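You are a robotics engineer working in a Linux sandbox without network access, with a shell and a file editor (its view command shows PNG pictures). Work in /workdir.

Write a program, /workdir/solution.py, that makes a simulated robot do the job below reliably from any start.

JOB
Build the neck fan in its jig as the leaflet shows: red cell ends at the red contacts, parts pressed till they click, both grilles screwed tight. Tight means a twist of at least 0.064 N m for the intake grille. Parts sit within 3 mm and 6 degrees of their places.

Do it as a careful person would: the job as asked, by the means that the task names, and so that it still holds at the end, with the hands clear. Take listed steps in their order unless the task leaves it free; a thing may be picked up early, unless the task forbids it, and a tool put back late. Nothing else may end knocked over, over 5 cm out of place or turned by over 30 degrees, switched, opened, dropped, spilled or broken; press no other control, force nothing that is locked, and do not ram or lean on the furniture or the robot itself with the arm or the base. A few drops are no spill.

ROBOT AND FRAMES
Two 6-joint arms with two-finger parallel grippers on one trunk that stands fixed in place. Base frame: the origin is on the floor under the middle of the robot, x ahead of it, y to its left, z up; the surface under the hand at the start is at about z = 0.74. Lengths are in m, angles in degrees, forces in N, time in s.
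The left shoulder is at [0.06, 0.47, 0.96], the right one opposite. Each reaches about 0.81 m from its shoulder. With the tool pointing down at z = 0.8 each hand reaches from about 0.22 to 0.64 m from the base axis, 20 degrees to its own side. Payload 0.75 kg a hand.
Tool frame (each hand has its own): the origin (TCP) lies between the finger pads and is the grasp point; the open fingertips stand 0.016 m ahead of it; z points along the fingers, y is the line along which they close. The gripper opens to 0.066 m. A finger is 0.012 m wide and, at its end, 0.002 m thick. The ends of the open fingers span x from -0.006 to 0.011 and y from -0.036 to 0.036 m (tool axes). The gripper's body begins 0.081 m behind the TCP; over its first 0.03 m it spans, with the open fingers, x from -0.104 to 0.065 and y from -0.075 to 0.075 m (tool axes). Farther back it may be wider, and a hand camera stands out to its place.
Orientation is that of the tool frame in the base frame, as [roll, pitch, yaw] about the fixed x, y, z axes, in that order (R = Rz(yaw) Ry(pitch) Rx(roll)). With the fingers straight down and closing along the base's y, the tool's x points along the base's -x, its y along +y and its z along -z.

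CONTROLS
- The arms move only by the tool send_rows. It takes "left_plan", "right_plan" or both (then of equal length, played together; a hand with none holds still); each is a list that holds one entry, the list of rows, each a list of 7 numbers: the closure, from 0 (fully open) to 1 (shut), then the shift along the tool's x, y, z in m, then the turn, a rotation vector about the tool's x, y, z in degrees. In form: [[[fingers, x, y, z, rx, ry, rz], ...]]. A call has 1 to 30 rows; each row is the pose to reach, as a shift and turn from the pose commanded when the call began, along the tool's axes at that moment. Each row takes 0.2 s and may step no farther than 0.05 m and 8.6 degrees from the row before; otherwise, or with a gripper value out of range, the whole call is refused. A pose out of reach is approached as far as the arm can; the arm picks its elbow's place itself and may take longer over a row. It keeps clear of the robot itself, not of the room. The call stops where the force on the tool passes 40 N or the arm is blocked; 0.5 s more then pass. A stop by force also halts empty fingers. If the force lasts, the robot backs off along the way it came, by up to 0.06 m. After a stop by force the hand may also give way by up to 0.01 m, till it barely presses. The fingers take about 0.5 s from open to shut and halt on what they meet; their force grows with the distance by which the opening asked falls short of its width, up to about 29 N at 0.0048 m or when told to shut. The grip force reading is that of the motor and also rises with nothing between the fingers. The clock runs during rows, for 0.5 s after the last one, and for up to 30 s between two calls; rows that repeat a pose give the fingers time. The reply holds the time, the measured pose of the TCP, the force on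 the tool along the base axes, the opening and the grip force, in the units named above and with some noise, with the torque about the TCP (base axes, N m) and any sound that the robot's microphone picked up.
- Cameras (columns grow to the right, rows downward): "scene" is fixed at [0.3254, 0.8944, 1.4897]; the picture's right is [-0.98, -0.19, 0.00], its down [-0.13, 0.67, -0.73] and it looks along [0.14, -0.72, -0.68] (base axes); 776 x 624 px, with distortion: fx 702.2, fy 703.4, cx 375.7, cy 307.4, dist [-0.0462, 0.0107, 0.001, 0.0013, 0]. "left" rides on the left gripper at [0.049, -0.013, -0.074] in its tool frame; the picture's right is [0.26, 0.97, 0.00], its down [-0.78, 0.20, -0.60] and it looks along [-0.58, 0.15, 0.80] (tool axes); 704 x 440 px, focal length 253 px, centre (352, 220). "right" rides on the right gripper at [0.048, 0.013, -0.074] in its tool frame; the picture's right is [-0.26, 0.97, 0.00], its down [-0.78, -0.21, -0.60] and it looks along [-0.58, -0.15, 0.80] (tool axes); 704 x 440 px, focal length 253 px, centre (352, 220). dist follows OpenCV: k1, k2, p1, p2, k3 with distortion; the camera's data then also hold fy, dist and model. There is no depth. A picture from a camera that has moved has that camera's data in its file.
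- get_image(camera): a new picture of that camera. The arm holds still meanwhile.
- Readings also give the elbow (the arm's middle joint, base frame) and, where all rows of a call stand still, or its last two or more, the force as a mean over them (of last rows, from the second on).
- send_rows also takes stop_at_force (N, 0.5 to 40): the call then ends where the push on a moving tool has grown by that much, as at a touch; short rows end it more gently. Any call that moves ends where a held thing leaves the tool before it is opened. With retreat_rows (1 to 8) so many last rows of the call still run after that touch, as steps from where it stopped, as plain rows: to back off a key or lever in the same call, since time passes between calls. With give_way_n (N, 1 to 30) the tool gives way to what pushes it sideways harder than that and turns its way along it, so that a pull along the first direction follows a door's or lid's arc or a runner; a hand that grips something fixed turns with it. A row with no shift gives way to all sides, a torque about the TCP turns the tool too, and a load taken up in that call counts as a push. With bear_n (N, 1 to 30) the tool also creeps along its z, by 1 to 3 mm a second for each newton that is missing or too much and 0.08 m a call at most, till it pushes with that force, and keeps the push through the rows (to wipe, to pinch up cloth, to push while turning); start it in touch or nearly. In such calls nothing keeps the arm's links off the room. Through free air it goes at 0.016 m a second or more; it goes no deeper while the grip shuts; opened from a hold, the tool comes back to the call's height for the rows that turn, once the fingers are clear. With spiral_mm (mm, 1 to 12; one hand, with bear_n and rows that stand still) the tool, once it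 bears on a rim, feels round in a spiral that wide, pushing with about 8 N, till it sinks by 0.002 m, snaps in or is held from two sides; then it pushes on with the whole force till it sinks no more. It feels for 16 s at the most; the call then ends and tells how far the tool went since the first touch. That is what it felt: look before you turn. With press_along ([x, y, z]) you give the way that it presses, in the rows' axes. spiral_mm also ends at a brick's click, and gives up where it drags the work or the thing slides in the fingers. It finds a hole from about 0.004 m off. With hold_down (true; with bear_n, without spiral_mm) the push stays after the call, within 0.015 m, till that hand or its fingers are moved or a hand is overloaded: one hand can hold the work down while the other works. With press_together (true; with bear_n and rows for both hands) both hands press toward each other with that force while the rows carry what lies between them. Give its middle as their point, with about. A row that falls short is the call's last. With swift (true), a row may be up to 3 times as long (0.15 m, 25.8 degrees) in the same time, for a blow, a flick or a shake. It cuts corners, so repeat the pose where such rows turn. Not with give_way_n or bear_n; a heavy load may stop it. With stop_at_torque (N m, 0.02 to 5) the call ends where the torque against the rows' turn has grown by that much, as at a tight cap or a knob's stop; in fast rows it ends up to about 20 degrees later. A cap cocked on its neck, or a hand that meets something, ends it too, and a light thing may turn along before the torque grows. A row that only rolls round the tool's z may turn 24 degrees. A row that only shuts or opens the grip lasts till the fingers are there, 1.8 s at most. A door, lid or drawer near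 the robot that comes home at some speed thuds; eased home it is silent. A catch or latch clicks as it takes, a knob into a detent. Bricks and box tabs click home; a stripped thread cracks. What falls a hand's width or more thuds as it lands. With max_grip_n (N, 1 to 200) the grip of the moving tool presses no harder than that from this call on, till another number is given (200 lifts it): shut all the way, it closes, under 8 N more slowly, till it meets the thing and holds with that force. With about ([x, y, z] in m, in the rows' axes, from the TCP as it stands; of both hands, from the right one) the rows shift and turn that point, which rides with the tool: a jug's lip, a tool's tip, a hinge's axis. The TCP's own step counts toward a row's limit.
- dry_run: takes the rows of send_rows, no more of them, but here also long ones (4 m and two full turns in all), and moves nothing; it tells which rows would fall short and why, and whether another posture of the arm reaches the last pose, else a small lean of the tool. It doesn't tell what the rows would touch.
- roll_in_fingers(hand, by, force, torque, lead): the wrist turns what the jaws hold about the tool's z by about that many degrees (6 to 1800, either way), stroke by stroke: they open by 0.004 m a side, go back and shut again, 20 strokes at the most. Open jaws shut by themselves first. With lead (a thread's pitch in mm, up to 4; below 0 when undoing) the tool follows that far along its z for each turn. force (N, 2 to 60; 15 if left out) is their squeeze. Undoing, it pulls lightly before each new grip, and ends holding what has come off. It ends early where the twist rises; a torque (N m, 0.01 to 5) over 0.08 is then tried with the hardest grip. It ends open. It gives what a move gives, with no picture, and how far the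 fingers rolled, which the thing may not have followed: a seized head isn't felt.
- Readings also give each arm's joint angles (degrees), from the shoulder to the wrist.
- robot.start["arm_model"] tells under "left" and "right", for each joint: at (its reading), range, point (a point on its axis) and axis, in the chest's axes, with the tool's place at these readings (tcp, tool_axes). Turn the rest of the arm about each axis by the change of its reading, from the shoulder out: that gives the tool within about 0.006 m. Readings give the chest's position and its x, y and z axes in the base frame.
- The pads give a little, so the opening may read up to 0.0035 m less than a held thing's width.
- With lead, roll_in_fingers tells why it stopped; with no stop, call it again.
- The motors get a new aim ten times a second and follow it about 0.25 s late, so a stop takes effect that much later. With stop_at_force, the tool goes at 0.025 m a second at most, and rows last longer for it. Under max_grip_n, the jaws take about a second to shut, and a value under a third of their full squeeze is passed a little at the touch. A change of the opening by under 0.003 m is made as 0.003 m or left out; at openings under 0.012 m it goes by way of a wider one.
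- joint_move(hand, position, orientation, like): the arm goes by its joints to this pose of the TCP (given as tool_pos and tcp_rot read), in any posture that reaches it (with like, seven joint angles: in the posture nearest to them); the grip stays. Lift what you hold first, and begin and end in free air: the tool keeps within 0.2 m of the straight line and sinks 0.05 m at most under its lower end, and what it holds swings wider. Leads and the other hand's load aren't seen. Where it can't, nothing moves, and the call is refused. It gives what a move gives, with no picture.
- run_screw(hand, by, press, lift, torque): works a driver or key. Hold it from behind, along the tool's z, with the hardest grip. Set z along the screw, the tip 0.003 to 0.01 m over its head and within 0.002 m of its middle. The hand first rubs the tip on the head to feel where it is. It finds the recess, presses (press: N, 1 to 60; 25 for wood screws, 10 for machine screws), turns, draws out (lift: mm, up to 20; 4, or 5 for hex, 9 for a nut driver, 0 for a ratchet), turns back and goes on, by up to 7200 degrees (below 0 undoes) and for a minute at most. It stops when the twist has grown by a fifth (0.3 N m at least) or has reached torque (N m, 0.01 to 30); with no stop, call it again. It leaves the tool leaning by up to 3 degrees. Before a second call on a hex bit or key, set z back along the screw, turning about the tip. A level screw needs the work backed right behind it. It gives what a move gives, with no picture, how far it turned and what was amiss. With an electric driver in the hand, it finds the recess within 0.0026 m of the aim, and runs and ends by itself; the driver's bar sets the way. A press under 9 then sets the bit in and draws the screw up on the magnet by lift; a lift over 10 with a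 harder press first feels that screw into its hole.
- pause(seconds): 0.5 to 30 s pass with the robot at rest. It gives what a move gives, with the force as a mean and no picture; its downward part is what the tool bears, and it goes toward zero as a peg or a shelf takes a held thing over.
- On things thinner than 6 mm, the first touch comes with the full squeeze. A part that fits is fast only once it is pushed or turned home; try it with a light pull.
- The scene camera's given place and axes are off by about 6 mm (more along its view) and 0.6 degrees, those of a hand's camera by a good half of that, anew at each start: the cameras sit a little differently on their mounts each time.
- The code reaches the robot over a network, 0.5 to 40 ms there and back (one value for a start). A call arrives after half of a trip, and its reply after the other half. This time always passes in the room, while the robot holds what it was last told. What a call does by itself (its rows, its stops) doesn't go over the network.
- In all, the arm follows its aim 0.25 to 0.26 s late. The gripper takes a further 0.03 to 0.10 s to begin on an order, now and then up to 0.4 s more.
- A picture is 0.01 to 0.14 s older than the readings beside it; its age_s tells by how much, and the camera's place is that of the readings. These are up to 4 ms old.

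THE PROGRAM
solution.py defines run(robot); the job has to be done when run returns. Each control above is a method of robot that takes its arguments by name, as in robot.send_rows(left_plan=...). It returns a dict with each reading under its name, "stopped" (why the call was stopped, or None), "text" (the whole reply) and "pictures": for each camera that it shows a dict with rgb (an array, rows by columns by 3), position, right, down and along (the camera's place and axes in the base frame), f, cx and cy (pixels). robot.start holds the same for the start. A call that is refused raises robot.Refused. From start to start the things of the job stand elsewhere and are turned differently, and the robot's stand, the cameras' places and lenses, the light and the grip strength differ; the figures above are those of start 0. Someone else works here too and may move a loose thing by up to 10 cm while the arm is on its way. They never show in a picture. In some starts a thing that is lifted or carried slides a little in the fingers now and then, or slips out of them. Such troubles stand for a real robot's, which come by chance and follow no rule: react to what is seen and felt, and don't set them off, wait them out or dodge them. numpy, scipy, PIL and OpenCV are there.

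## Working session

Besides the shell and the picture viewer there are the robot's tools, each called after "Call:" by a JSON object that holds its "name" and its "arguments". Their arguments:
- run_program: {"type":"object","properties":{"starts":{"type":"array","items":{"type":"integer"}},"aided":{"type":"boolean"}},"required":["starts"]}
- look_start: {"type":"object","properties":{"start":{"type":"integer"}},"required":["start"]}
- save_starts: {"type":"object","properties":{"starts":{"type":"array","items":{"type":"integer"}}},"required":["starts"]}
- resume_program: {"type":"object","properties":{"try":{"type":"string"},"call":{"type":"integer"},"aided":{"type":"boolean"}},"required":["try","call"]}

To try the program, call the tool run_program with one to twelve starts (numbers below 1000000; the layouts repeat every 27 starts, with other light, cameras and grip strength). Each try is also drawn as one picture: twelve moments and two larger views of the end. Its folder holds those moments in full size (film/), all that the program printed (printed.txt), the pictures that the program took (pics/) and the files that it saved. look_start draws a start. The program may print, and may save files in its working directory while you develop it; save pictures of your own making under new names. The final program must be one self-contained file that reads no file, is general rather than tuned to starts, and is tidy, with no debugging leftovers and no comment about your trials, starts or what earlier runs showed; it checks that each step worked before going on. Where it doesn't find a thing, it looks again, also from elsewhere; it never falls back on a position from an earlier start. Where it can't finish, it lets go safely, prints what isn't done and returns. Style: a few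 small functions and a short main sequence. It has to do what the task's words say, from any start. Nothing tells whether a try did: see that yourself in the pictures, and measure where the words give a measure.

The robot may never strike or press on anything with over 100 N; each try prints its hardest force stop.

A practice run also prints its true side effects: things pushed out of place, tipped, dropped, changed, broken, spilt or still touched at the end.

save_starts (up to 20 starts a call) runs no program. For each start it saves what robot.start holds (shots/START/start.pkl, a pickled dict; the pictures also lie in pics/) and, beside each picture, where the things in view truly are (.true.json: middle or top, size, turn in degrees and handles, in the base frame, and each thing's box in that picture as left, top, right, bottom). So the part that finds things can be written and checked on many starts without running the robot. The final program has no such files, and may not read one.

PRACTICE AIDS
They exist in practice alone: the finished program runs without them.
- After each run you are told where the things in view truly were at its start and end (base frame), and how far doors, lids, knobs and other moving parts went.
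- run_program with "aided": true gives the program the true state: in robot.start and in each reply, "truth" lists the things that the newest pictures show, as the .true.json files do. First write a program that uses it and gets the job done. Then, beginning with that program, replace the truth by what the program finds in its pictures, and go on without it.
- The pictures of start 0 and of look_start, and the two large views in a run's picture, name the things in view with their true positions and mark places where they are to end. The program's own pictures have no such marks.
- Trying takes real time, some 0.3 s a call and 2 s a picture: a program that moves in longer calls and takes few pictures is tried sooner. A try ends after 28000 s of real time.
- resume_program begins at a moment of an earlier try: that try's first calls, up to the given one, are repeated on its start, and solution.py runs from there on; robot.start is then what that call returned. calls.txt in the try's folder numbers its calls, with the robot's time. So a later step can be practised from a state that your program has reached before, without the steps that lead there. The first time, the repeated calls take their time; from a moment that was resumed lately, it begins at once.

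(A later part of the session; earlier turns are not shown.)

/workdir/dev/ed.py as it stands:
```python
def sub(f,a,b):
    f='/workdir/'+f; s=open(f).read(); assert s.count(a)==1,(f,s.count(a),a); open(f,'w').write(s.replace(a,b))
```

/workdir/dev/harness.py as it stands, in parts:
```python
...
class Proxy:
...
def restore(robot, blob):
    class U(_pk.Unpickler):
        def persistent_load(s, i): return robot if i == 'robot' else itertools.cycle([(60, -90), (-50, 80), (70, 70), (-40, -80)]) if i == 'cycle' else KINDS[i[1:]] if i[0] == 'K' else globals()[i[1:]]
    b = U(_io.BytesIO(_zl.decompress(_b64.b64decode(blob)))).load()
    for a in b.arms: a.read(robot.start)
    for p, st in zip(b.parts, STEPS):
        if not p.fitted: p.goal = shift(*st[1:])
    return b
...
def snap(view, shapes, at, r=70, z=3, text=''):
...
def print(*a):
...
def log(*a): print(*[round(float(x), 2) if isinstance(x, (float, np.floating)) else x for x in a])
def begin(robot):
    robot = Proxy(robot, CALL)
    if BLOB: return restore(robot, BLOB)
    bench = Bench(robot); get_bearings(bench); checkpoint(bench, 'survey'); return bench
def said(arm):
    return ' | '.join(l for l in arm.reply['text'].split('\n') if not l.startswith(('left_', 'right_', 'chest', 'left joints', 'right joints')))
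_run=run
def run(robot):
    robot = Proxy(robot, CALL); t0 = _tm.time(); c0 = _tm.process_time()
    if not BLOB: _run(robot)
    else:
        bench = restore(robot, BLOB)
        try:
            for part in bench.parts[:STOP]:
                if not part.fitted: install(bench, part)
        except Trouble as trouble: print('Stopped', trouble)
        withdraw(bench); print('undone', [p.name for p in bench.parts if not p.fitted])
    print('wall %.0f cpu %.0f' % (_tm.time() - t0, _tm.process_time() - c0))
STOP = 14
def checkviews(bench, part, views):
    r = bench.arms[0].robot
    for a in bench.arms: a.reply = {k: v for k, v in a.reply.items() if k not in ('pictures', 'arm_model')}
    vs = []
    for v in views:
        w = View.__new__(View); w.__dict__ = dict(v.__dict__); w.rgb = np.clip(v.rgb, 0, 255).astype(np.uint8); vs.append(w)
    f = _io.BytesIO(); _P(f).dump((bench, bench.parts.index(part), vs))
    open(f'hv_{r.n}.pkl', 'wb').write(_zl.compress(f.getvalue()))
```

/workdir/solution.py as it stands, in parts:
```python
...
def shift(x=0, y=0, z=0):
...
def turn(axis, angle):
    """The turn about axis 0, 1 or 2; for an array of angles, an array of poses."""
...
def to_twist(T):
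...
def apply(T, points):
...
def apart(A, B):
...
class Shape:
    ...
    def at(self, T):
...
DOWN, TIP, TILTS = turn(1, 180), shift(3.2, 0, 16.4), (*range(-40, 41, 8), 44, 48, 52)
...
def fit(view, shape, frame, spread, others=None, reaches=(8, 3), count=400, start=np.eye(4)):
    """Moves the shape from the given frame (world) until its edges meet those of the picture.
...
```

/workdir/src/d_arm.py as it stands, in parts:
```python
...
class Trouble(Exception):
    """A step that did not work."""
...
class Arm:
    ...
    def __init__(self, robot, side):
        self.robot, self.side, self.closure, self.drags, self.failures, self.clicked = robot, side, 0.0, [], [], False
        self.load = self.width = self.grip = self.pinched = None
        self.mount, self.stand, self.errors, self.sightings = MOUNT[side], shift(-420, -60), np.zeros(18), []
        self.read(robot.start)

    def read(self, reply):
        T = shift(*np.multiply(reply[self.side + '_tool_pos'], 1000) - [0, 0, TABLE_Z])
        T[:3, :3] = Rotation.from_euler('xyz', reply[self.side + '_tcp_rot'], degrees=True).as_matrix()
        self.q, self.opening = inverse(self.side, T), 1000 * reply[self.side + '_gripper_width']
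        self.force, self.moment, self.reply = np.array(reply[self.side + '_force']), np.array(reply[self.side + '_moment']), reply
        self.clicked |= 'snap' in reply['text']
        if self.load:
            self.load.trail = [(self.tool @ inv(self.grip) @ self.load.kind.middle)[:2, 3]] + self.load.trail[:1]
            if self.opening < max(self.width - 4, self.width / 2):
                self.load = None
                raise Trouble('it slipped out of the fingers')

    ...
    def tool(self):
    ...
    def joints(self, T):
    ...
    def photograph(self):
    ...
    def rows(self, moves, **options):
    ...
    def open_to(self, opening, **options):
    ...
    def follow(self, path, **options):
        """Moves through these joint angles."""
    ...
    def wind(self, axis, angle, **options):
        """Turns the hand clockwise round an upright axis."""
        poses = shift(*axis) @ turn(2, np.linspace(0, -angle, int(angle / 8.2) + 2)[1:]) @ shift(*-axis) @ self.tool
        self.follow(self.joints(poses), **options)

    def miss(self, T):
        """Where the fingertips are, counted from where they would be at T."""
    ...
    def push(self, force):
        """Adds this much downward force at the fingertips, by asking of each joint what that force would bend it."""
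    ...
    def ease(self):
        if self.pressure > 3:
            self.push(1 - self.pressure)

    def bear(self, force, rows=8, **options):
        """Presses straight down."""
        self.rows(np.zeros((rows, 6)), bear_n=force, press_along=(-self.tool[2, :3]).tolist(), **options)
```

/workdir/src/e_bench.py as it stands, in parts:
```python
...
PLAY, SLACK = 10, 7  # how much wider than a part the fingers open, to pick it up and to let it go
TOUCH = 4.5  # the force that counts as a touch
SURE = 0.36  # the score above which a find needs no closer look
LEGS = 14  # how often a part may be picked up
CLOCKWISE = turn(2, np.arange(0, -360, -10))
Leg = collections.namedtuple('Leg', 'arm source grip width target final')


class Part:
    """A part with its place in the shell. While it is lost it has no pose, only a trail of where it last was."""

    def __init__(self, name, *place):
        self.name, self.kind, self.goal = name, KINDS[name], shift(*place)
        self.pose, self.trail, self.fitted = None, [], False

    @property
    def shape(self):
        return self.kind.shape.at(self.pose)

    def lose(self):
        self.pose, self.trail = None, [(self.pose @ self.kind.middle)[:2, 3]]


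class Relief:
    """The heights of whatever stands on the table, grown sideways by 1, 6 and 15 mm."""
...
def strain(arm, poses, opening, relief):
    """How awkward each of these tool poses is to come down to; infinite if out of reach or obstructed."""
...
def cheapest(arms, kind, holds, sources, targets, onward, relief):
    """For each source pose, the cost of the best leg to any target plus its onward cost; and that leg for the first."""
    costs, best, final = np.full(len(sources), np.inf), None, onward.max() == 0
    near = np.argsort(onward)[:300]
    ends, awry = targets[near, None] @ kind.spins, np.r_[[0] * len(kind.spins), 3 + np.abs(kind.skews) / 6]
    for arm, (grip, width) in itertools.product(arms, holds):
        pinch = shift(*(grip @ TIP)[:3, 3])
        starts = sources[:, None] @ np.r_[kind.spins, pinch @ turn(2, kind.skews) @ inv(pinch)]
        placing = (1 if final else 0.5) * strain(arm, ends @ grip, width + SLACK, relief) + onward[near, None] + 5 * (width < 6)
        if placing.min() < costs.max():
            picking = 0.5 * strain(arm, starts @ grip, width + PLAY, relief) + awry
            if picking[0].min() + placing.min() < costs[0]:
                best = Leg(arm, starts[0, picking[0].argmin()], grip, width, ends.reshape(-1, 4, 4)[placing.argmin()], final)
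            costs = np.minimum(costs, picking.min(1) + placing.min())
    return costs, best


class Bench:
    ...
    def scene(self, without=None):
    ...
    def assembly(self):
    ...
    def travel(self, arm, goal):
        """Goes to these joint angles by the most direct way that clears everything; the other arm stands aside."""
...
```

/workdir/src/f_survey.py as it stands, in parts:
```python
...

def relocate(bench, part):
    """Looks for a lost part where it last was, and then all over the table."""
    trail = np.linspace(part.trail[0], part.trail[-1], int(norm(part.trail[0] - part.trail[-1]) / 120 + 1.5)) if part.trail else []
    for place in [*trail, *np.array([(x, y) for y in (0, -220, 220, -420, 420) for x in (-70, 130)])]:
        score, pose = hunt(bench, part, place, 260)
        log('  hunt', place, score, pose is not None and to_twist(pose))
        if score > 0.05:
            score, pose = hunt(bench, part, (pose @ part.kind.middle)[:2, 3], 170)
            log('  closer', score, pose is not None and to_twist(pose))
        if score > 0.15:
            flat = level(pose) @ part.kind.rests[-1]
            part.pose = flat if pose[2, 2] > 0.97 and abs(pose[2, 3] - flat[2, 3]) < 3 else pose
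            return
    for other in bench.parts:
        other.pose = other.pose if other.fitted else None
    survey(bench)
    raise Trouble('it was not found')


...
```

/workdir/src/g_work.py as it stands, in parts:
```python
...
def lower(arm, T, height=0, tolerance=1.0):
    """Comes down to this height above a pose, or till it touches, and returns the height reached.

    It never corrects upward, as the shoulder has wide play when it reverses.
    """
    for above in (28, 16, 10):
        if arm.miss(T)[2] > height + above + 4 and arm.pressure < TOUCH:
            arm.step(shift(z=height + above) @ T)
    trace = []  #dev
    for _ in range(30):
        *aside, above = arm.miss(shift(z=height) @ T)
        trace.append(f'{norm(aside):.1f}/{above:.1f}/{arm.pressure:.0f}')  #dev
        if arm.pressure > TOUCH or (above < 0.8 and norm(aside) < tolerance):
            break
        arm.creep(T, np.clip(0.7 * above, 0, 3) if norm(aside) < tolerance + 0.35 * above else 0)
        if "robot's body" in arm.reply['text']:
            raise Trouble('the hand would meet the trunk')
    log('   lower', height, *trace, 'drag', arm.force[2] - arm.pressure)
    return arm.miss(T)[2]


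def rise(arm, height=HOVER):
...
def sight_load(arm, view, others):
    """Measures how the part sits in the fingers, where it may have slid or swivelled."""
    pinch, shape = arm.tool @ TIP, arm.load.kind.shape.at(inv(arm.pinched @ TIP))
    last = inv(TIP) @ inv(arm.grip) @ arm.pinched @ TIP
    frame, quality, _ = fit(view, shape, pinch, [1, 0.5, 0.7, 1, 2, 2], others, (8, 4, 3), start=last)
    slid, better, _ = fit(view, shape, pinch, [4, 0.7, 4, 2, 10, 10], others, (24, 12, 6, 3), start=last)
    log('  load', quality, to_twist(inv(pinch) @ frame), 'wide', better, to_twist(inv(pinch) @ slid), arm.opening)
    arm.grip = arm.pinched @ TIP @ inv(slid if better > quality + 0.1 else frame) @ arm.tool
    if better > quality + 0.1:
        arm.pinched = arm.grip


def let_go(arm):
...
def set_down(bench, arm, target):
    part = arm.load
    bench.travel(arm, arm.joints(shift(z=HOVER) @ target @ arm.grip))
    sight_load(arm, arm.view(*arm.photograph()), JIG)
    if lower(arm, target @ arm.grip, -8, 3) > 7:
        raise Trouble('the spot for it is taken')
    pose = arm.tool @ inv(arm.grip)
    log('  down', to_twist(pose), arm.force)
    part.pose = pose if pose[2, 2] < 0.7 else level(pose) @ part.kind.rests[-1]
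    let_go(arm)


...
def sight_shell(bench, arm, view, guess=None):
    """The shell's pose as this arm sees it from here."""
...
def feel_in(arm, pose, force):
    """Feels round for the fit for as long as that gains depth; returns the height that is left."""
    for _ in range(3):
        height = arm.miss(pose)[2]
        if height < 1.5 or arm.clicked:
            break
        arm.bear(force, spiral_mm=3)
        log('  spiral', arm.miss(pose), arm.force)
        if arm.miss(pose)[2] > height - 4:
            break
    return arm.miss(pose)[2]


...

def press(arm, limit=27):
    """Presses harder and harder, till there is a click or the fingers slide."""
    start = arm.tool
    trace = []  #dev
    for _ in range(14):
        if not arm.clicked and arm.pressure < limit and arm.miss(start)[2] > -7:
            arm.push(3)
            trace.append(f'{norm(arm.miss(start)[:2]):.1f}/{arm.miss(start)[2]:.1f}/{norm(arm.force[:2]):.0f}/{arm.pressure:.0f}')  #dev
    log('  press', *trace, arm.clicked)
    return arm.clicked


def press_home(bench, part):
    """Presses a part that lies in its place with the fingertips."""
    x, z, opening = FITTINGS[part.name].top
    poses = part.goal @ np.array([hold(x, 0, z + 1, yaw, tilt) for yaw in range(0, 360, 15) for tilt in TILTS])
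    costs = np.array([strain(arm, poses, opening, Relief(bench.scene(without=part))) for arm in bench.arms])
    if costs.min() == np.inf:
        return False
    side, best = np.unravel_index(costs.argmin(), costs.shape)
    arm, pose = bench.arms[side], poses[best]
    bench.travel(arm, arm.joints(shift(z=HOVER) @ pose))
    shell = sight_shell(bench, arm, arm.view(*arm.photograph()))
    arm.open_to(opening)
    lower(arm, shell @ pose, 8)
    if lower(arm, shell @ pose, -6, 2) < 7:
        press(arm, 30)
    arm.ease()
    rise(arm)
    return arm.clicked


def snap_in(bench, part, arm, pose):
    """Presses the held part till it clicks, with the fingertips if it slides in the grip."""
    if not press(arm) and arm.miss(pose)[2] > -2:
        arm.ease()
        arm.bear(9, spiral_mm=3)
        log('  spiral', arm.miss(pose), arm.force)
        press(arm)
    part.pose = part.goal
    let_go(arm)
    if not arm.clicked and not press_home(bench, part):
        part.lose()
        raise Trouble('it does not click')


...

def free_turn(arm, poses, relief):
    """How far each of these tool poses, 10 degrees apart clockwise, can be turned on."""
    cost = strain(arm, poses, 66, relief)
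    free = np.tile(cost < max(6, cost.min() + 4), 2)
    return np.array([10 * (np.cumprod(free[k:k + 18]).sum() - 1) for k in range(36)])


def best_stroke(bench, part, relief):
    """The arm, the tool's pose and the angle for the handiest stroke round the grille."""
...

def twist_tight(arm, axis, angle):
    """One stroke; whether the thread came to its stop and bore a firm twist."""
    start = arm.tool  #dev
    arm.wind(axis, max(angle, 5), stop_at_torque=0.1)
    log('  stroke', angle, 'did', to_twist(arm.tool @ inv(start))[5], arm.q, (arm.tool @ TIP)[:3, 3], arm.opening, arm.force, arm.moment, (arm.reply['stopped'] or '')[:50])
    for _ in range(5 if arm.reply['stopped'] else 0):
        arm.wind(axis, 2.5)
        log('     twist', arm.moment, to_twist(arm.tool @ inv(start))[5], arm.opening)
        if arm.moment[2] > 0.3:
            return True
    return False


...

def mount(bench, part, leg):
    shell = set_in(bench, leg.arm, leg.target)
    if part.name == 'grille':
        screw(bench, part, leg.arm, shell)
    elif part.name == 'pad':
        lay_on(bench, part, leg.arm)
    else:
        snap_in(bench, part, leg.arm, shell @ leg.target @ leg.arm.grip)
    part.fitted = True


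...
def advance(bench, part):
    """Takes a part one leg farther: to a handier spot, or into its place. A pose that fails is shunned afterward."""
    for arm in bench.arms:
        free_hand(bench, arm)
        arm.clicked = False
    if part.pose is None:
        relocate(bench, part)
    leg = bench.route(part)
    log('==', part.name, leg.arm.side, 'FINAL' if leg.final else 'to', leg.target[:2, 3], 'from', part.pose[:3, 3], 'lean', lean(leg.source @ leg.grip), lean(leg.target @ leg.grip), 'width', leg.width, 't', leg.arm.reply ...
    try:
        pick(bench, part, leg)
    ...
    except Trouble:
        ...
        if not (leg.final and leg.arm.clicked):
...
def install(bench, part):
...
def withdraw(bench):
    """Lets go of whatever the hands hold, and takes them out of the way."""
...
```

```bash
cd /workdir/dev; python - <<'E'
from ed import sub
# arm
sub('src/d_arm.py',"self.drags, self.failures, self.clicked = robot, side, 0.0, [], [], False","self.drags, self.failures, self.clicks = robot, side, 0.0, [], [], 0")
sub('src/d_arm.py',"        self.clicked |= 'snap' in reply['text']\n","        self.clicks += reply['text'].count('snap') - reply['text'].count('pop')\n")
sub('src/d_arm.py',"""    @property
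    def pressure(self):""","""    @property
    def clicked(self):
        \"\"\"Whether more has snapped home than popped out since the count was reset.\"\"\"
        return self.clicks > 0

    @property
    def pressure(self):""")
sub('src/d_arm.py',"""        if self.pressure > 3:
            self.push(1 - self.pressure)
""","""        \"\"\"Takes back what the hand presses with, downward and sideways.\"\"\"
        if self.pressure > 3:
            self.push(1 - self.pressure)
        t0, f0 = self.tool, self.force  #dev
        self.rows(np.zeros((4, 6)), give_way_n=1)
        log('  ease', f0, self.force, self.miss(t0))
""")
sub('src/d_arm.py',"""        self.follow(self.joints(poses), **options)
""","""        self.follow(self.joints(poses), **options)
""")
sub('src/d_arm.py',"""    def bear(self, force, rows=8, **options):
        \"\"\"Presses straight down.\"\"\"
        self.rows(np.zeros((rows, 6)), bear_n=force, press_along=(-self.tool[2, :3]).tolist(), **options)
""","""    def bearing(self, force):
        \"\"\"The options with which a move presses straight down.\"\"\"
        return {'bear_n': force, 'press_along': (-self.tool[2, :3]).tolist()}

    def spiral(self, force):
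        self.rows(np.zeros((8, 6)), spiral_mm=3, **self.bearing(force))
""")
sub('src/e_bench.py',"""        placing = (1 if final else 0.5) * strain(arm, ends @ grip, width + SLACK, relief) + onward[near, None] + 5 * (width < 6)
""","""        shaky = 5 * (width < 6) + apart(pinch, kind.middle) / 20
        placing = (1 if final else 0.5) * strain(arm, ends @ grip, width + SLACK, relief) + onward[near, None] + shaky
""")
g='src/g_work.py'
sub(g,"    for above in (28, 16, 10):\n        if arm.miss(T)[2] > height + above + 4","    for above in (28, 16, 10) if height > 0 else ():\n        if arm.miss(T)[2] > height + above + 4")
sub(g,"""    slid, better, _ = fit(view, shape, pinch, [4, 0.7, 4, 2, 10, 10], others, (24, 12, 6, 3), start=last)
""","""    slid, better, _ = max((fit(view, shape, pinch @ slide, [2, 0.6, 1.5, 2, 8, 4], others, (8, 4, 3)) for slide in SLIDES),
                          key=lambda result: result[1])
""")
sub(g,"""inv(slid if better > quality + 0.1 else frame) @ arm.tool
    if better > quality + 0.1:""","""inv(slid if better > quality + 0.08 else frame) @ arm.tool
    if better > quality + 0.08:""")
sub('src/e_bench.py',"CLOCKWISE = turn(2, np.arange(0, -360, -10))\n","CLOCKWISE = turn(2, np.arange(0, -360, -10))\nSLIDES = [shift(x) for x in (0, 4, -4, 8, -8)] + [turn(1, 15), turn(1, -15)]  # how a part may move in the grip\n")
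sub(g,"""    if lower(arm, target @ arm.grip, -8, 3) > 7:""","""    lower(arm, target @ arm.grip, 6, 3)
    if lower(arm, target @ arm.grip, -8, 3) > 7:""")
sub(g,"        arm.bear(force, spiral_mm=3)\n","        arm.spiral(force)\n")
sub(g,"def press(arm, limit=27):","def press(arm, limit=33):")
sub(g,"    for _ in range(14):\n        if not arm.clicked and arm.pressure < limit","    for _ in range(18):\n        if not arm.clicked and arm.pressure < limit")
sub(g,"        press(arm, 30)\n","        press(arm)\n")
s=open('/workdir/'+g).read()
a=s.index('def snap_in'); b=s.index('def free_turn')
s=s[:a]+'''def lies_in_place(bench, arm, part):
    view = arm.view(*arm.photograph())
    shell = sight_shell(bench, arm, view)
    frame, quality, _ = fit(view, part.kind.shape, shell @ part.goal, [3, 3, 2, 2, 2, 3], bench.assembly().at(shell), (12, 4, 3))
    log('  lies', quality, to_twist(inv(shell @ part.goal) @ frame))
    snap(view, [part.kind.shape.at(frame), bench.assembly().at(shell)], frame[:3, 3], 110, 2, 'lies')
    return quality > 0.4 and np.all(np.abs(to_twist(inv(shell @ part.goal) @ frame)) < [3, 3, 5.5, 6, 6, 6])


def snap_in(bench, part, arm, pose):
    """Presses the held part till it clicks, with the fingertips if it slides in the grip."""
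    if not press(arm) and arm.miss(pose)[2] > -2:
        arm.ease()
        arm.spiral(9)
        log('  spiral', arm.miss(pose), arm.force)
        press(arm)
    if not arm.clicked:
        arm.ease()
        if not lies_in_place(bench, arm, part):
            raise Trouble('it missed its place')
    part.pose = part.goal
    let_go(arm)
    if not arm.clicked and not press_home(bench, part):
        part.pose = shift(z=1.5) @ part.goal
        raise Trouble('it does not click')


def lay_on(bench, part, arm):
    """Presses the pad down on its pegs, and checks that it stays there."""
    press(arm, 15)
    part.pose = part.goal
    let_go(arm)
    if not lies_in_place(bench, arm, part):
        part.lose()
        raise Trouble('it does not lie on its pegs')


'''+s[b:]
a=s.index('def twist_tight'); b=s.index('def mount')
s=s[:a]+'''def stroke(arm, axis, angle):
    """Turns the grille while bearing on it; returns how far, and whether it came to a stop and then bore a firm twist."""
    start = arm.tool
    arm.wind(axis, max(angle, 5), stop_at_torque=0.1, **arm.bearing(3))
    turned, stopped = abs(to_twist(arm.tool @ inv(start))[5]), bool(arm.reply['stopped'])
    log('  stroke', angle, 'did', -turned, arm.q, (arm.tool @ TIP)[:3, 3], arm.opening, arm.force, arm.moment, (arm.reply['stopped'] or '')[:50])
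    for _ in range(8):
        if stopped and arm.moment[2] < FIRM:
            arm.wind(axis, 2.5)
            log('     twist', arm.moment, to_twist(arm.tool @ inv(start))[5], (arm.tool @ TIP)[:3, 3], arm.opening)
    return turned, stopped and arm.moment[2] >= FIRM


def screw(bench, part, arm, shell):
    """Turns the held grille down its thread, stroke by stroke. A stop before the thread's end has to be met twice."""
    relief, axis = Relief(bench.scene(without=part)), part.goal[:3, 3]
    angle = free_turn(arm, shift(*axis) @ CLOCKWISE @ shift(*-axis) @ arm.tool, relief)[0]
    turner, start, span = best_stroke(bench, part, relief)
    arm.load, part.pose, left = None, part.goal, THREAD
    for _ in range(1800 // max(span, 40)):
        turned, firm = stroke(arm, apply(shell, axis), angle)
        arm.ease()
        arm.open_to(66)
        rise(arm, 25)
        if firm and turned > left:
            return
        arm, angle, left = turner, span, 0 if firm else left - turned
        arm.open_to(66)
        bench.travel(arm, arm.joints(shift(z=35) @ start))
        shell = sight_shell(bench, arm, arm.view(*arm.photograph()))
        lower(arm, shell @ start, 1.5)
        arm.open_to(0)
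        log('  regrip', (arm.tool @ TIP)[:3, 3], arm.opening)
    raise Trouble('it does not get tight')


'''+s[b:]
s=s.replace("        arm.clicked = False\n","        arm.clicks = 0\n")
open('/workdir/'+g,'w').write(s)
sub('src/e_bench.py',"SURE = 0.36","FIRM = 0.3  # the twist (N m) at which a grille is tight for sure, whatever the joints' friction adds\nTHREAD = 1000  # the least turn that brings a grille down its thread\nSURE = 0.36")
E
cat > build.py <<'E'
"""build.py experiment.py [steps run@call ...]"""
import sys,glob,base64
s=''.join(open(f).read() for f in sorted(glob.glob('/workdir/src/[a-y]_*.py')))
s+=open('/workdir/dev/harness.py').read()
B=[]
for a in sys.argv[3:]:
    run,n=a.split('@'); f=glob.glob(f'/workdir/runs/*{run}/ck_*_{n}.pkl')[-1]; print(f); B.append((int(n),base64.b64encode(open(f,'rb').read())))
s+=f'\nBLOBS={B!r}\nMORE={int(sys.argv[2]) if B else 0}\n'
s+=open(sys.argv[1]).read()
compile(s,'solution.py','exec'); open('/workdir/solution.py','w').write(s)
E
python - <<'E'
from ed import sub
h='dev/harness.py'
sub(h,"""    for a in b.arms: a.read(robot.start)
""","""    b.gap = 0
    for a in b.arms:
        q = a.q; a.clicks = 0; a.__dict__.pop('clicked', None); load, a.load = a.load, None; a.read(robot.start); a.load = load; b.gap += np.abs(a.q - q).max()
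""")
s=open('/workdir/'+h).read()
a=s.index('def begin'); b=s.index('def said'); s=s[:a]+s[b:]
a=s.index('def run(robot)'); b=s.index('def checkviews')
s=s[:a]+'''def run(robot):
    robot = Proxy(robot, 0); t0 = _tm.time(); c0 = _tm.process_time()
    if not BLOBS: _run(robot)
    else:
        robot.n, bench = min(((n, restore(robot, blob)) for n, blob in BLOBS), key=lambda x: x[1].gap); print('resumed', robot.n, bench.gap)
        try:
            for part in [p for p in bench.parts if not p.fitted][:MORE]: install(bench, part)
        except Trouble as trouble: print('Stopped', trouble)
        withdraw(bench); print('undone', [p.name for p in bench.parts if not p.fitted])
    print('wall %.0f cpu %.0f' % (_tm.time() - t0, _tm.process_time() - c0))
'''+s[b:]
open('/workdir/'+h,'w').write(s)
E
sed -i "s/^def relocate(bench, part):/def relocate(bench, part):/" ../src/f_survey.py; echo "LEGS = 4" > short.py; python build.py short.py 1 042_start117@926 042_start134@883 042_start119@704 042_start110@645 042_start130@1308 042_start118@1232
```

```text
/workdir/runs/042_start117/ck_11_926.pkl
/workdir/runs/042_start134/ck_11_883.pkl
/workdir/runs/042_start119/ck_08_704.pkl
/workdir/runs/042_start110/ck_08_645.pkl
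/workdir/runs/042_start130/ck_13_1308.pkl
/workdir/runs/042_start118/ck_13_1232.pkl
```

Call:
{"name": "resume_program", "arguments": {"try": "042_start117", "call": 926, "aided": true}}

```text
start 117: the program ran to its end; ended at 1728 s after 267 calls; force stops 0; side effects: none; picture: runs/043_start117/film.png
truly, at the start (base frame, m): blower motor middle [0.37, 0.011, 0.745], turned -179.0 degrees; white impeller middle [0.482, -0.32, 0.749], turned 85.0 degrees; purple cell middle [0.435, 0.363, 0.754], turned -120.0 degrees; charge board middle [0.416, 0.265, 0.748], turned -115.0 degrees; socket cover middle [0.604, 0.26, 0.749], turned -94.0 degrees; intake grille middle [0.55, -0.132, 0.745], turned 172.0 degrees; blower motor middle [0.354, -0.2, 0.745], turned -49.0 degrees; white impeller middle [0.451, -0.126, 0.749], turned 27.0 degrees; purple cell middle [0.413, 0.325, 0.754], turned -120.0 degrees; switch board middle [0.367, -0.102, 0.746], turned -90.0 degrees; button cover middle [0.64, 0.368, 0.749], turned 93.0 degrees; intake grille middle [0.464, -0.216, 0.745], turned -70.0 degrees; orange button middle [0.589, -0.188, 0.745], turned -53.0 degrees; neck pad middle [0.657, -0.21, 0.747], turned 83.0 degrees; neck fan shell middle [0.553, 0.07, 0.765], turned -90.0 degrees; cell cradle middle [0.424, 0.345, 0.744], turned -120.0 degrees
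truly, at the end (base frame, m): white impeller middle [0.471, 0.004, 0.762], turned 73.0 degrees; socket cover middle [0.524, 0.136, 0.767], turned -90.0 degrees; intake grille middle [0.47, 0.136, 0.781], turned -143.0 degrees; white impeller middle [0.47, 0.136, 0.762], turned 166.0 degrees; switch board middle [0.59, 0.005, 0.769], turned 90.0 degrees; button cover middle [0.525, 0.004, 0.767], turned -90.0 degrees; intake grille middle [0.471, 0.004, 0.781], turned -26.0 degrees; orange button middle [0.589, -0.188, 0.745], turned -53.0 degrees; neck pad middle [0.657, -0.21, 0.747], turned 83.0 degrees; cell cradle middle [0.423, 0.341, 0.744], turned -120.0 degrees
resumed 926 0.8292605518845786
undone ['pad', 'button']
wall 276 cpu 6
```

Call:
{"name": "resume_program", "arguments": {"try": "042_start119", "call": 704, "aided": true}}

```text
start 119: the program ran to its end; ended at 1160 s after 63 calls; force stops 0; side effects: none; picture: runs/044_start119/film.png
truly, at the start (base frame, m): blower motor middle [0.451, -0.348, 0.745], turned 171.0 degrees; white impeller middle [0.528, -0.122, 0.749], turned -9.0 degrees; purple cell middle [0.419, 0.236, 0.754], turned -107.0 degrees; charge board middle [0.411, -0.147, 0.748], turned 67.0 degrees; socket cover middle [0.635, 0.26, 0.749], turned -95.0 degrees; intake grille middle [0.629, -0.131, 0.745], turned -177.0 degrees; blower motor middle [0.472, -0.29, 0.745], turned 114.0 degrees; white impeller middle [0.435, -0.091, 0.749], turned 12.0 degrees; purple cell middle [0.406, 0.194, 0.754], turned -107.0 degrees; switch board middle [0.558, -0.192, 0.746], turned -79.0 degrees; button cover middle [0.562, 0.421, 0.749], turned -49.0 degrees; intake grille middle [0.646, -0.244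, 0.745], turned -1.0 degrees; orange button middle [0.462, -0.232, 0.745], turned -42.0 degrees; neck pad middle [0.747, -0.239, 0.747], turned 93.0 degrees; cell cradle middle [0.413, 0.216, 0.744], turned -107.0 degrees; neck fan shell middle [0.604, 0.07, 0.765], turned -90.0 degrees
truly, at the end (base frame, m): white impeller middle [0.52, 0.005, 0.762], turned -78.0 degrees; socket cover middle [0.575, 0.137, 0.767], turned -90.0 degrees; intake grille middle [0.629, -0.131, 0.745], turned -177.0 degrees; white impeller middle [0.52, 0.137, 0.762], turned 117.0 degrees; purple cell middle [0.588, 0.004, 0.761], turned -91.0 degrees; switch board middle [0.639, 0.004, 0.769], turned -90.0 degrees; button cover middle [0.562, 0.421, 0.749], turned -49.0 degrees; intake grille middle [0.646, -0.244, 0.745], turned -1.0 degrees; orange button middle [0.462, -0.232, 0.745], turned -42.0 degrees; neck pad middle [0.747, -0.239, 0.747], turned 93.0 degrees; cell cradle middle [0.413, 0.215, 0.744], turned -107.0 degrees
resumed 704 0.6082829067777276
undone ['button cover', 'grille', 'grille', 'pad', 'button']
wall 87 cpu 2
```

```bash
cd /workdir; grep -v "snap [0-9]" runs/043_start117/log.txt | cut -c1-200; grep -v "snap [0-9]" runs/044_start119/log.txt | cut -c1-220
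```

```text
resumed 926 0.8292605518845786
CK 11 926
  ease [ 1.9 -1.1 -2.4] [ 1.3 -0.2 -2.9] [-0.23  0.01  0.5 ]
== grille right FINAL [  0. -66.] from [  -6.26 -287.63   -0.33] lean 16.04 16.0 width 47.2 t 1367.7 cost 1.27 tilts [0.04 0.  ]
  sight 0.75 0.82 [ 0.25  1.05 -0.23  0.12  0.02 -0.  ]
   lower 11.83 2.8/11.9/-1 1.0/6.9/-0 0.5/5.3/0 1.7/3.2/0 1.1/-0.8/-0 drag 1.8
  sight 0.6 0.76 [-0.01  0.15 -0.36  0.07 -0.29 -0.  ]
   lower 0.5 1.2/10.9/-0 0.5/8.5/1 0.6/5.9/0 1.2/3.2/-1 0.7/0.7/0 drag 1.4
  closed 46.0 47.2 33.0 [ 0.54 -0.74  1.15]
  load 0.56 [-0.22 -0.91  0.47 -0.08 -1.35  0.54] wide 0.58 [-0.31 -0.95  0.64 -0.28 -1.68 -0.23] 46.0
  shell 0.8 [ 0.98  1.29 -0.83 -0.02 -0.09 -0.63] [0.24 0.25 0.49]
   lower 14 1.9/8.5/0 1.6/6.4/-0 0.5/3.9/0 0.4/0.7/-1 drag 2.0
  load 0.57 [-0.24 -0.91  0.4  -0.53 -0.87  0.63] wide 0.58 [-0.28 -0.94  0.51 -0.59 -1.06  0.91] 46.0
  shell 0.79 [ 0.67  0.68 -0.24 -0.11  0.2  -0.72] [0.21 0.18 0.3 ]
   lower 8.5 0.8/5.6/-1 1.9/0.6/-1 1.6/-1.0/-0 1.1/-0.9/-0 0.3/-1.6/0 drag 1.0
   lower -5 0.3/11.9/0 0.6/11.4/0 1.3/9.9/2 0.7/7.2/1 0.2/6.2/1 0.2/6.1/6 drag 1.0
  touch [0.16 0.01 1.09] [-3.3 -4.8  6.7]
  stroke 30 did -29.01 [ 53.1   63.28  35.95 -12.55  69.86  40.87] [  1.34 -65.05  43.05] 45.8 [-6.  -8.4  5. ] [0.23 0.03 0.1 ] 
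  ease [1.2 1.9 7.9] [1.2 2.9 6.9] [0.03 0.07 0.08]
  shell 0.73 [ 0.04  0.85 -0.17 -0.22  0.06 -0.42] [0.14 0.13 0.19]
   lower 1.5 1.4/8.0/0 1.0/2.7/-0 0.8/4.7/1 1.7/5.9/2 0.6/0.0/0 drag -0.4
  regrip [  0.56 -65.02  42.02] 46.4
  stroke 110 did -109.07 [ 44.63  61.45  40.33  13.95  68.7  -56.  ] [ -0.55 -67.9   41.65] 46.4 [-8.   6.7  6. ] [0.08 0.29 0.1 ] 
  ease [-6.   7.1  2.5] [-6.2  5.1  3.3] [0. 0. 0.]
  shell 0.76 [-0.24 -0.95 -0.29 -0.14  0.1   0.14] [0.13 0.12 0.17]
   lower 1.5 2.0/12.1/0 0.3/12.5/2 1.0/11.2/1 1.8/10.3/1 0.9/6.2/0 1.4/1.4/0 1.2/0.8/0 1.6/0.1/0 2.9/-6.4/-0 0.4/-2.7/0 drag 0.65
  regrip [  0.76 -66.37  39.4 ] 46.8
  stroke 110 did -109.88 [ 44.91  61.91  39.83  13.26  68.86 -55.57] [ -1.2  -68.44  38.81] 46.8 [-10.9  11.6   8.7] [0.14 0.01 0.07] 
  ease [-14.8  15.6   2.7] [ 4.7 -3.2  5.2] [-0.03  0.14 -0.07]
  shell 0.77 [-0.25 -0.96 -0.   -0.21  0.16  0.08] [0.12 0.12 0.17]
   lower 1.5 1.6/6.5/-1 3.1/8.5/0 0.6/5.0/0 0.8/3.4/1 1.4/3.2/0 1.5/-2.0/0 0.7/-2.5/0 drag 1.3
  regrip [  0.27 -66.54  39.51] 45.8
  stroke 110 did -110.07 [ 44.9   62.13  39.21  13.    69.64 -55.4 ] [ -1.16 -67.33  39.39] 45.8 [-10.2  11.    7. ] [ 0.02 -0.36  0.07] 
  ease [-8.  10.   2.7] [-8.5  9.3  2.9] [ 0.1 -0.   0. ]
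  shell 0.79 [-0.64 -0.74 -0.39 -0.08  0.15  0.09] [0.12 0.11 0.17]
   lower 1.5 3.2/8.4/0 1.2/8.9/-1 0.6/6.3/-0 0.4/4.1/0 0.9/0.3/-0 drag 0.9
  regrip [  1.27 -66.13  41.12] 46.2
  stroke 110 did -109.64 [ 45.    62.93  37.4   12.94  71.   -54.49] [ -1.61 -68.77  40.28] 46.2 [-9.3 11.6  6.1] [-0.06 -0.29  0.07] 
  ease [-2.3  5.8  4.7] [-4.8  8.2  3.9] [ 0.1 -0.   0. ]
  shell 0.76 [-1.24 -0.53  0.33 -0.04  0.07  0.03] [0.12 0.12 0.17]
   lower 1.5 1.4/8.6/0 1.0/7.5/1 0.8/7.2/2 0.5/3.5/0 0.5/3.2/0 0.8/0.5/0 drag 1.0
  regrip [ -0.31 -66.2   43.12] 46.6
  stroke 110 did -109.88 [ 44.96  62.97  36.79  12.75  71.88 -55.02] [ -1.42 -67.7   42.67] 46.6 [-8.3  9.7  5.9] [-0.07 -0.33  0.08] 
  ease [-1.4  2.7  7.2] [ 5.3 -3.   5.6] [-0.07  0.1  -0.  ]
  shell 0.76 [-1.3  -0.89 -0.06 -0.2   0.14 -0.08] [0.12 0.12 0.17]
   lower 1.5 2.2/1.0/-1 1.8/-0.1/-2 1.6/-0.3/-2 1.5/-0.5/-2 0.7/-0.4/-2 drag 0.35
  regrip [ -1.19 -65.99  41.12] 46.2
  stroke 110 did -110.19 [ 44.79  62.5   38.27  13.37  70.42 -55.8 ] [ -1.06 -67.89  40.61] 46.2 [-5.   6.2  2.5] [0.22 0.13 0.04] 
  ease [-5.   6.2  2.5] [-11.5  12.    3.2] [ 0.61  0.15 -0.  ]
  shell 0.77 [-0.36 -0.7  -0.27 -0.14  0.1   0.04] [0.12 0.11 0.17]
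   lower 1.5 2.9/11.4/0 1.4/6.6/-0 0.9/5.7/1 0.9/1.2/0 1.3/-4.9/-1 1.9/-4.9/-1 1.5/-1.2/-1 2.7/-7.6/0 3.3/1.5/1 2.0/-6.7/-2 1.1/-2.3/0 0.6/-6.8/0 drag -0.6
  regrip [ -0.94 -66.55  40.11] 46.0
  stroke 110 did -110.04 [ 44.9   62.62  38.21  12.7   70.49 -55.38] [ -0.69 -66.72  39.07] 45.8 [-12.3  12.2   8.1] [-0.01 -0.17  0.08] 
  ease [ 2.5 -0.9  6.5] [-10.3  10.4  -1.6] [0.3 0.3 0.8]
  shell 0.79 [-0.27 -0.63  0.   -0.18  0.13  0.33] [0.12 0.11 0.16]
   lower 1.5 2.1/11.7/0 0.8/7.8/-1 0.9/5.9/0 0.9/3.0/0 0.3/0.4/0 drag 0.8
  regrip [  1.43 -66.4   42.31] 46.6
  stroke 110 did -109.93 [ 44.93  62.46  38.08  12.98  70.65 -54.91] [ -1.25 -68.    41.69] 46.4 [-9.3 11.8  7. ] [ 0.06 -0.23  0.06] 
  ease [-9.2 11.7  2.8] [ 5.2 -3.1  4.8] [0.07 0.09 0.02]
  shell 0.77 [-1.08 -0.88 -0.32 -0.15  0.09 -0.05] [0.12 0.11 0.17]
   lower 1.5 3.2/8.8/0 1.2/12.2/1 0.6/11.0/0 2.0/8.5/0 1.6/-0.1/-1 1.5/-1.2/-1 1.1/-1.1/-1 0.6/-2.8/-0 drag -0.05
  regrip [ -1.11 -66.18  40.01] 46.6
  stroke 110 did -109.93 [ 44.85  62.15  39.2   13.26  69.64 -56.02] [ -1.37 -67.69  39.41] 46.6 [-13.1  13.5   8.1] [ 0.07 -0.11  0.05] 
  ease [1.5 2.1 5.8] [-12.1  13.   -1.4] [ 0.07 -0.08  0.7 ]
  shell 0.76 [-0.13 -0.56  0.11 -0.12  0.1   0.33] [0.13 0.11 0.17]
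   lower 1.5 2.4/6.3/0 1.0/7.6/1 0.7/7.8/1 2.3/7.8/2 1.2/3.9/1 1.4/1.6/0 0.6/-1.4/-0 drag 0.4
  regrip [  0.41 -66.32  40.61] 45.4
  stroke 110 did -51.74 [49.67 55.91 51.38 -3.28 57.19 12.63] [  0.45 -67.25  40.34] 45.6 [-0.3  0.6 -0.4] [-0.24  0.17 -0.2 ] stopped in row 8 (left hand): the torque grew by t
     twist [-0.04  0.46  0.23] -52.89 [ -0.05 -67.02  40.24] 45.6
     twist [0.05 0.02 0.97] -54.22 [  0.19 -67.07  40.18] 45.6
  ease [ 1.9 -3.2  2.4] [ 0.7 -1.9  1.4] [-0.01 -0.11  0.07]
undone ['pad', 'button']
wall 276 cpu 6
resumed 704 0.6082829067777276
CK 08 704
== socket cover left FINAL [ 0. 66.] from [ 61.43 194.07  -0.19] lean 15.96 16.0 width 53.03 t 1064.8 cost 1.4 tilts [0.06 0.  ]
  sight 0.91 0.92 [-0.44 -0.08  0.69 -0.35  0.06 -0.07]
   lower 18.77 1.5/17.0/0 0.5/15.1/0 0.8/14.6/1 1.3/13.2/1 1.0/12.6/2 1.5/10.8/2 1.4/9.1/1 1.9/3.0/1 0.8/1.0/1 1.7/0.6/-1 drag 1.3
  sight 0.91 0.87 [ 0.07 -0.23 -0.1  -0.55 -0.04  0.  ]
   lower 0.5 1.4/9.4/0 2.2/7.7/1 0.6/4.0/0 1.1/2.0/-1 0.3/0.1/0 drag 1.6
  closed 52.5 53.03 30.1 [ 2.06 -0.29  0.55]
  load 0.82 [-1.63 -0.46  0.06  1.32 -0.66 -0.38] wide 0.82 [-1.64 -0.47  0.04  1.44 -0.66 -0.42] 52.5
  shell 0.71 [ 0.33  0.77 -0.02  0.27  0.02  0.15] [0.38 0.61 0.96]
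   lower 21 5.9/12.9/0 2.5/7.5/-0 0.7/6.2/-1 0.3/2.5/1 0.2/0.7/-0 drag 1.3
  load 0.86 [-1.55 -0.44  0.21  1.07 -0.53 -0.33] wide 0.86 [-1.56 -0.44  0.2   1.17 -0.52 -0.35] 52.5
  shell 0.71 [ 0.26  0.83  0.06 -0.   -0.03 -0.05] [0.27 0.49 0.61]
   lower 15.5 0.4/6.2/-0 0.4/3.3/-0 1.8/2.0/-1 1.4/1.8/-1 0.9/0.4/-1 1.5/0.2/-0 1.3/0.1/1 0.3/-0.1/0 drag 1.1
   lower -5 0.3/20.4/0 1.5/19.0/-0 1.3/15.1/-0 0.7/12.7/0 0.5/11.2/0 0.6/7.7/1 0.4/7.2/3 1.6/6.8/5 drag 1.4
  touch [ 1.05 -1.16  1.83] [-3.6  3.4  6.5]
  spiral [ 1.76 -1.32  0.84] [-5.6  2.7  8.5]
    [ 758 heard: snap ]
  press 0.0/-0.1/10/11 0.1/-0.2/6/13 0.1/-0.4/6/15 0.2/-0.6/4/17 0.5/-2.0/6/17 True
  ease [-3.   0.4  6.8] [-1.9  0.1  8.1] [0. 0. 0.]
undone ['button cover', 'grille', 'grille', 'pad', 'button']
wall 87 cpu 2
```

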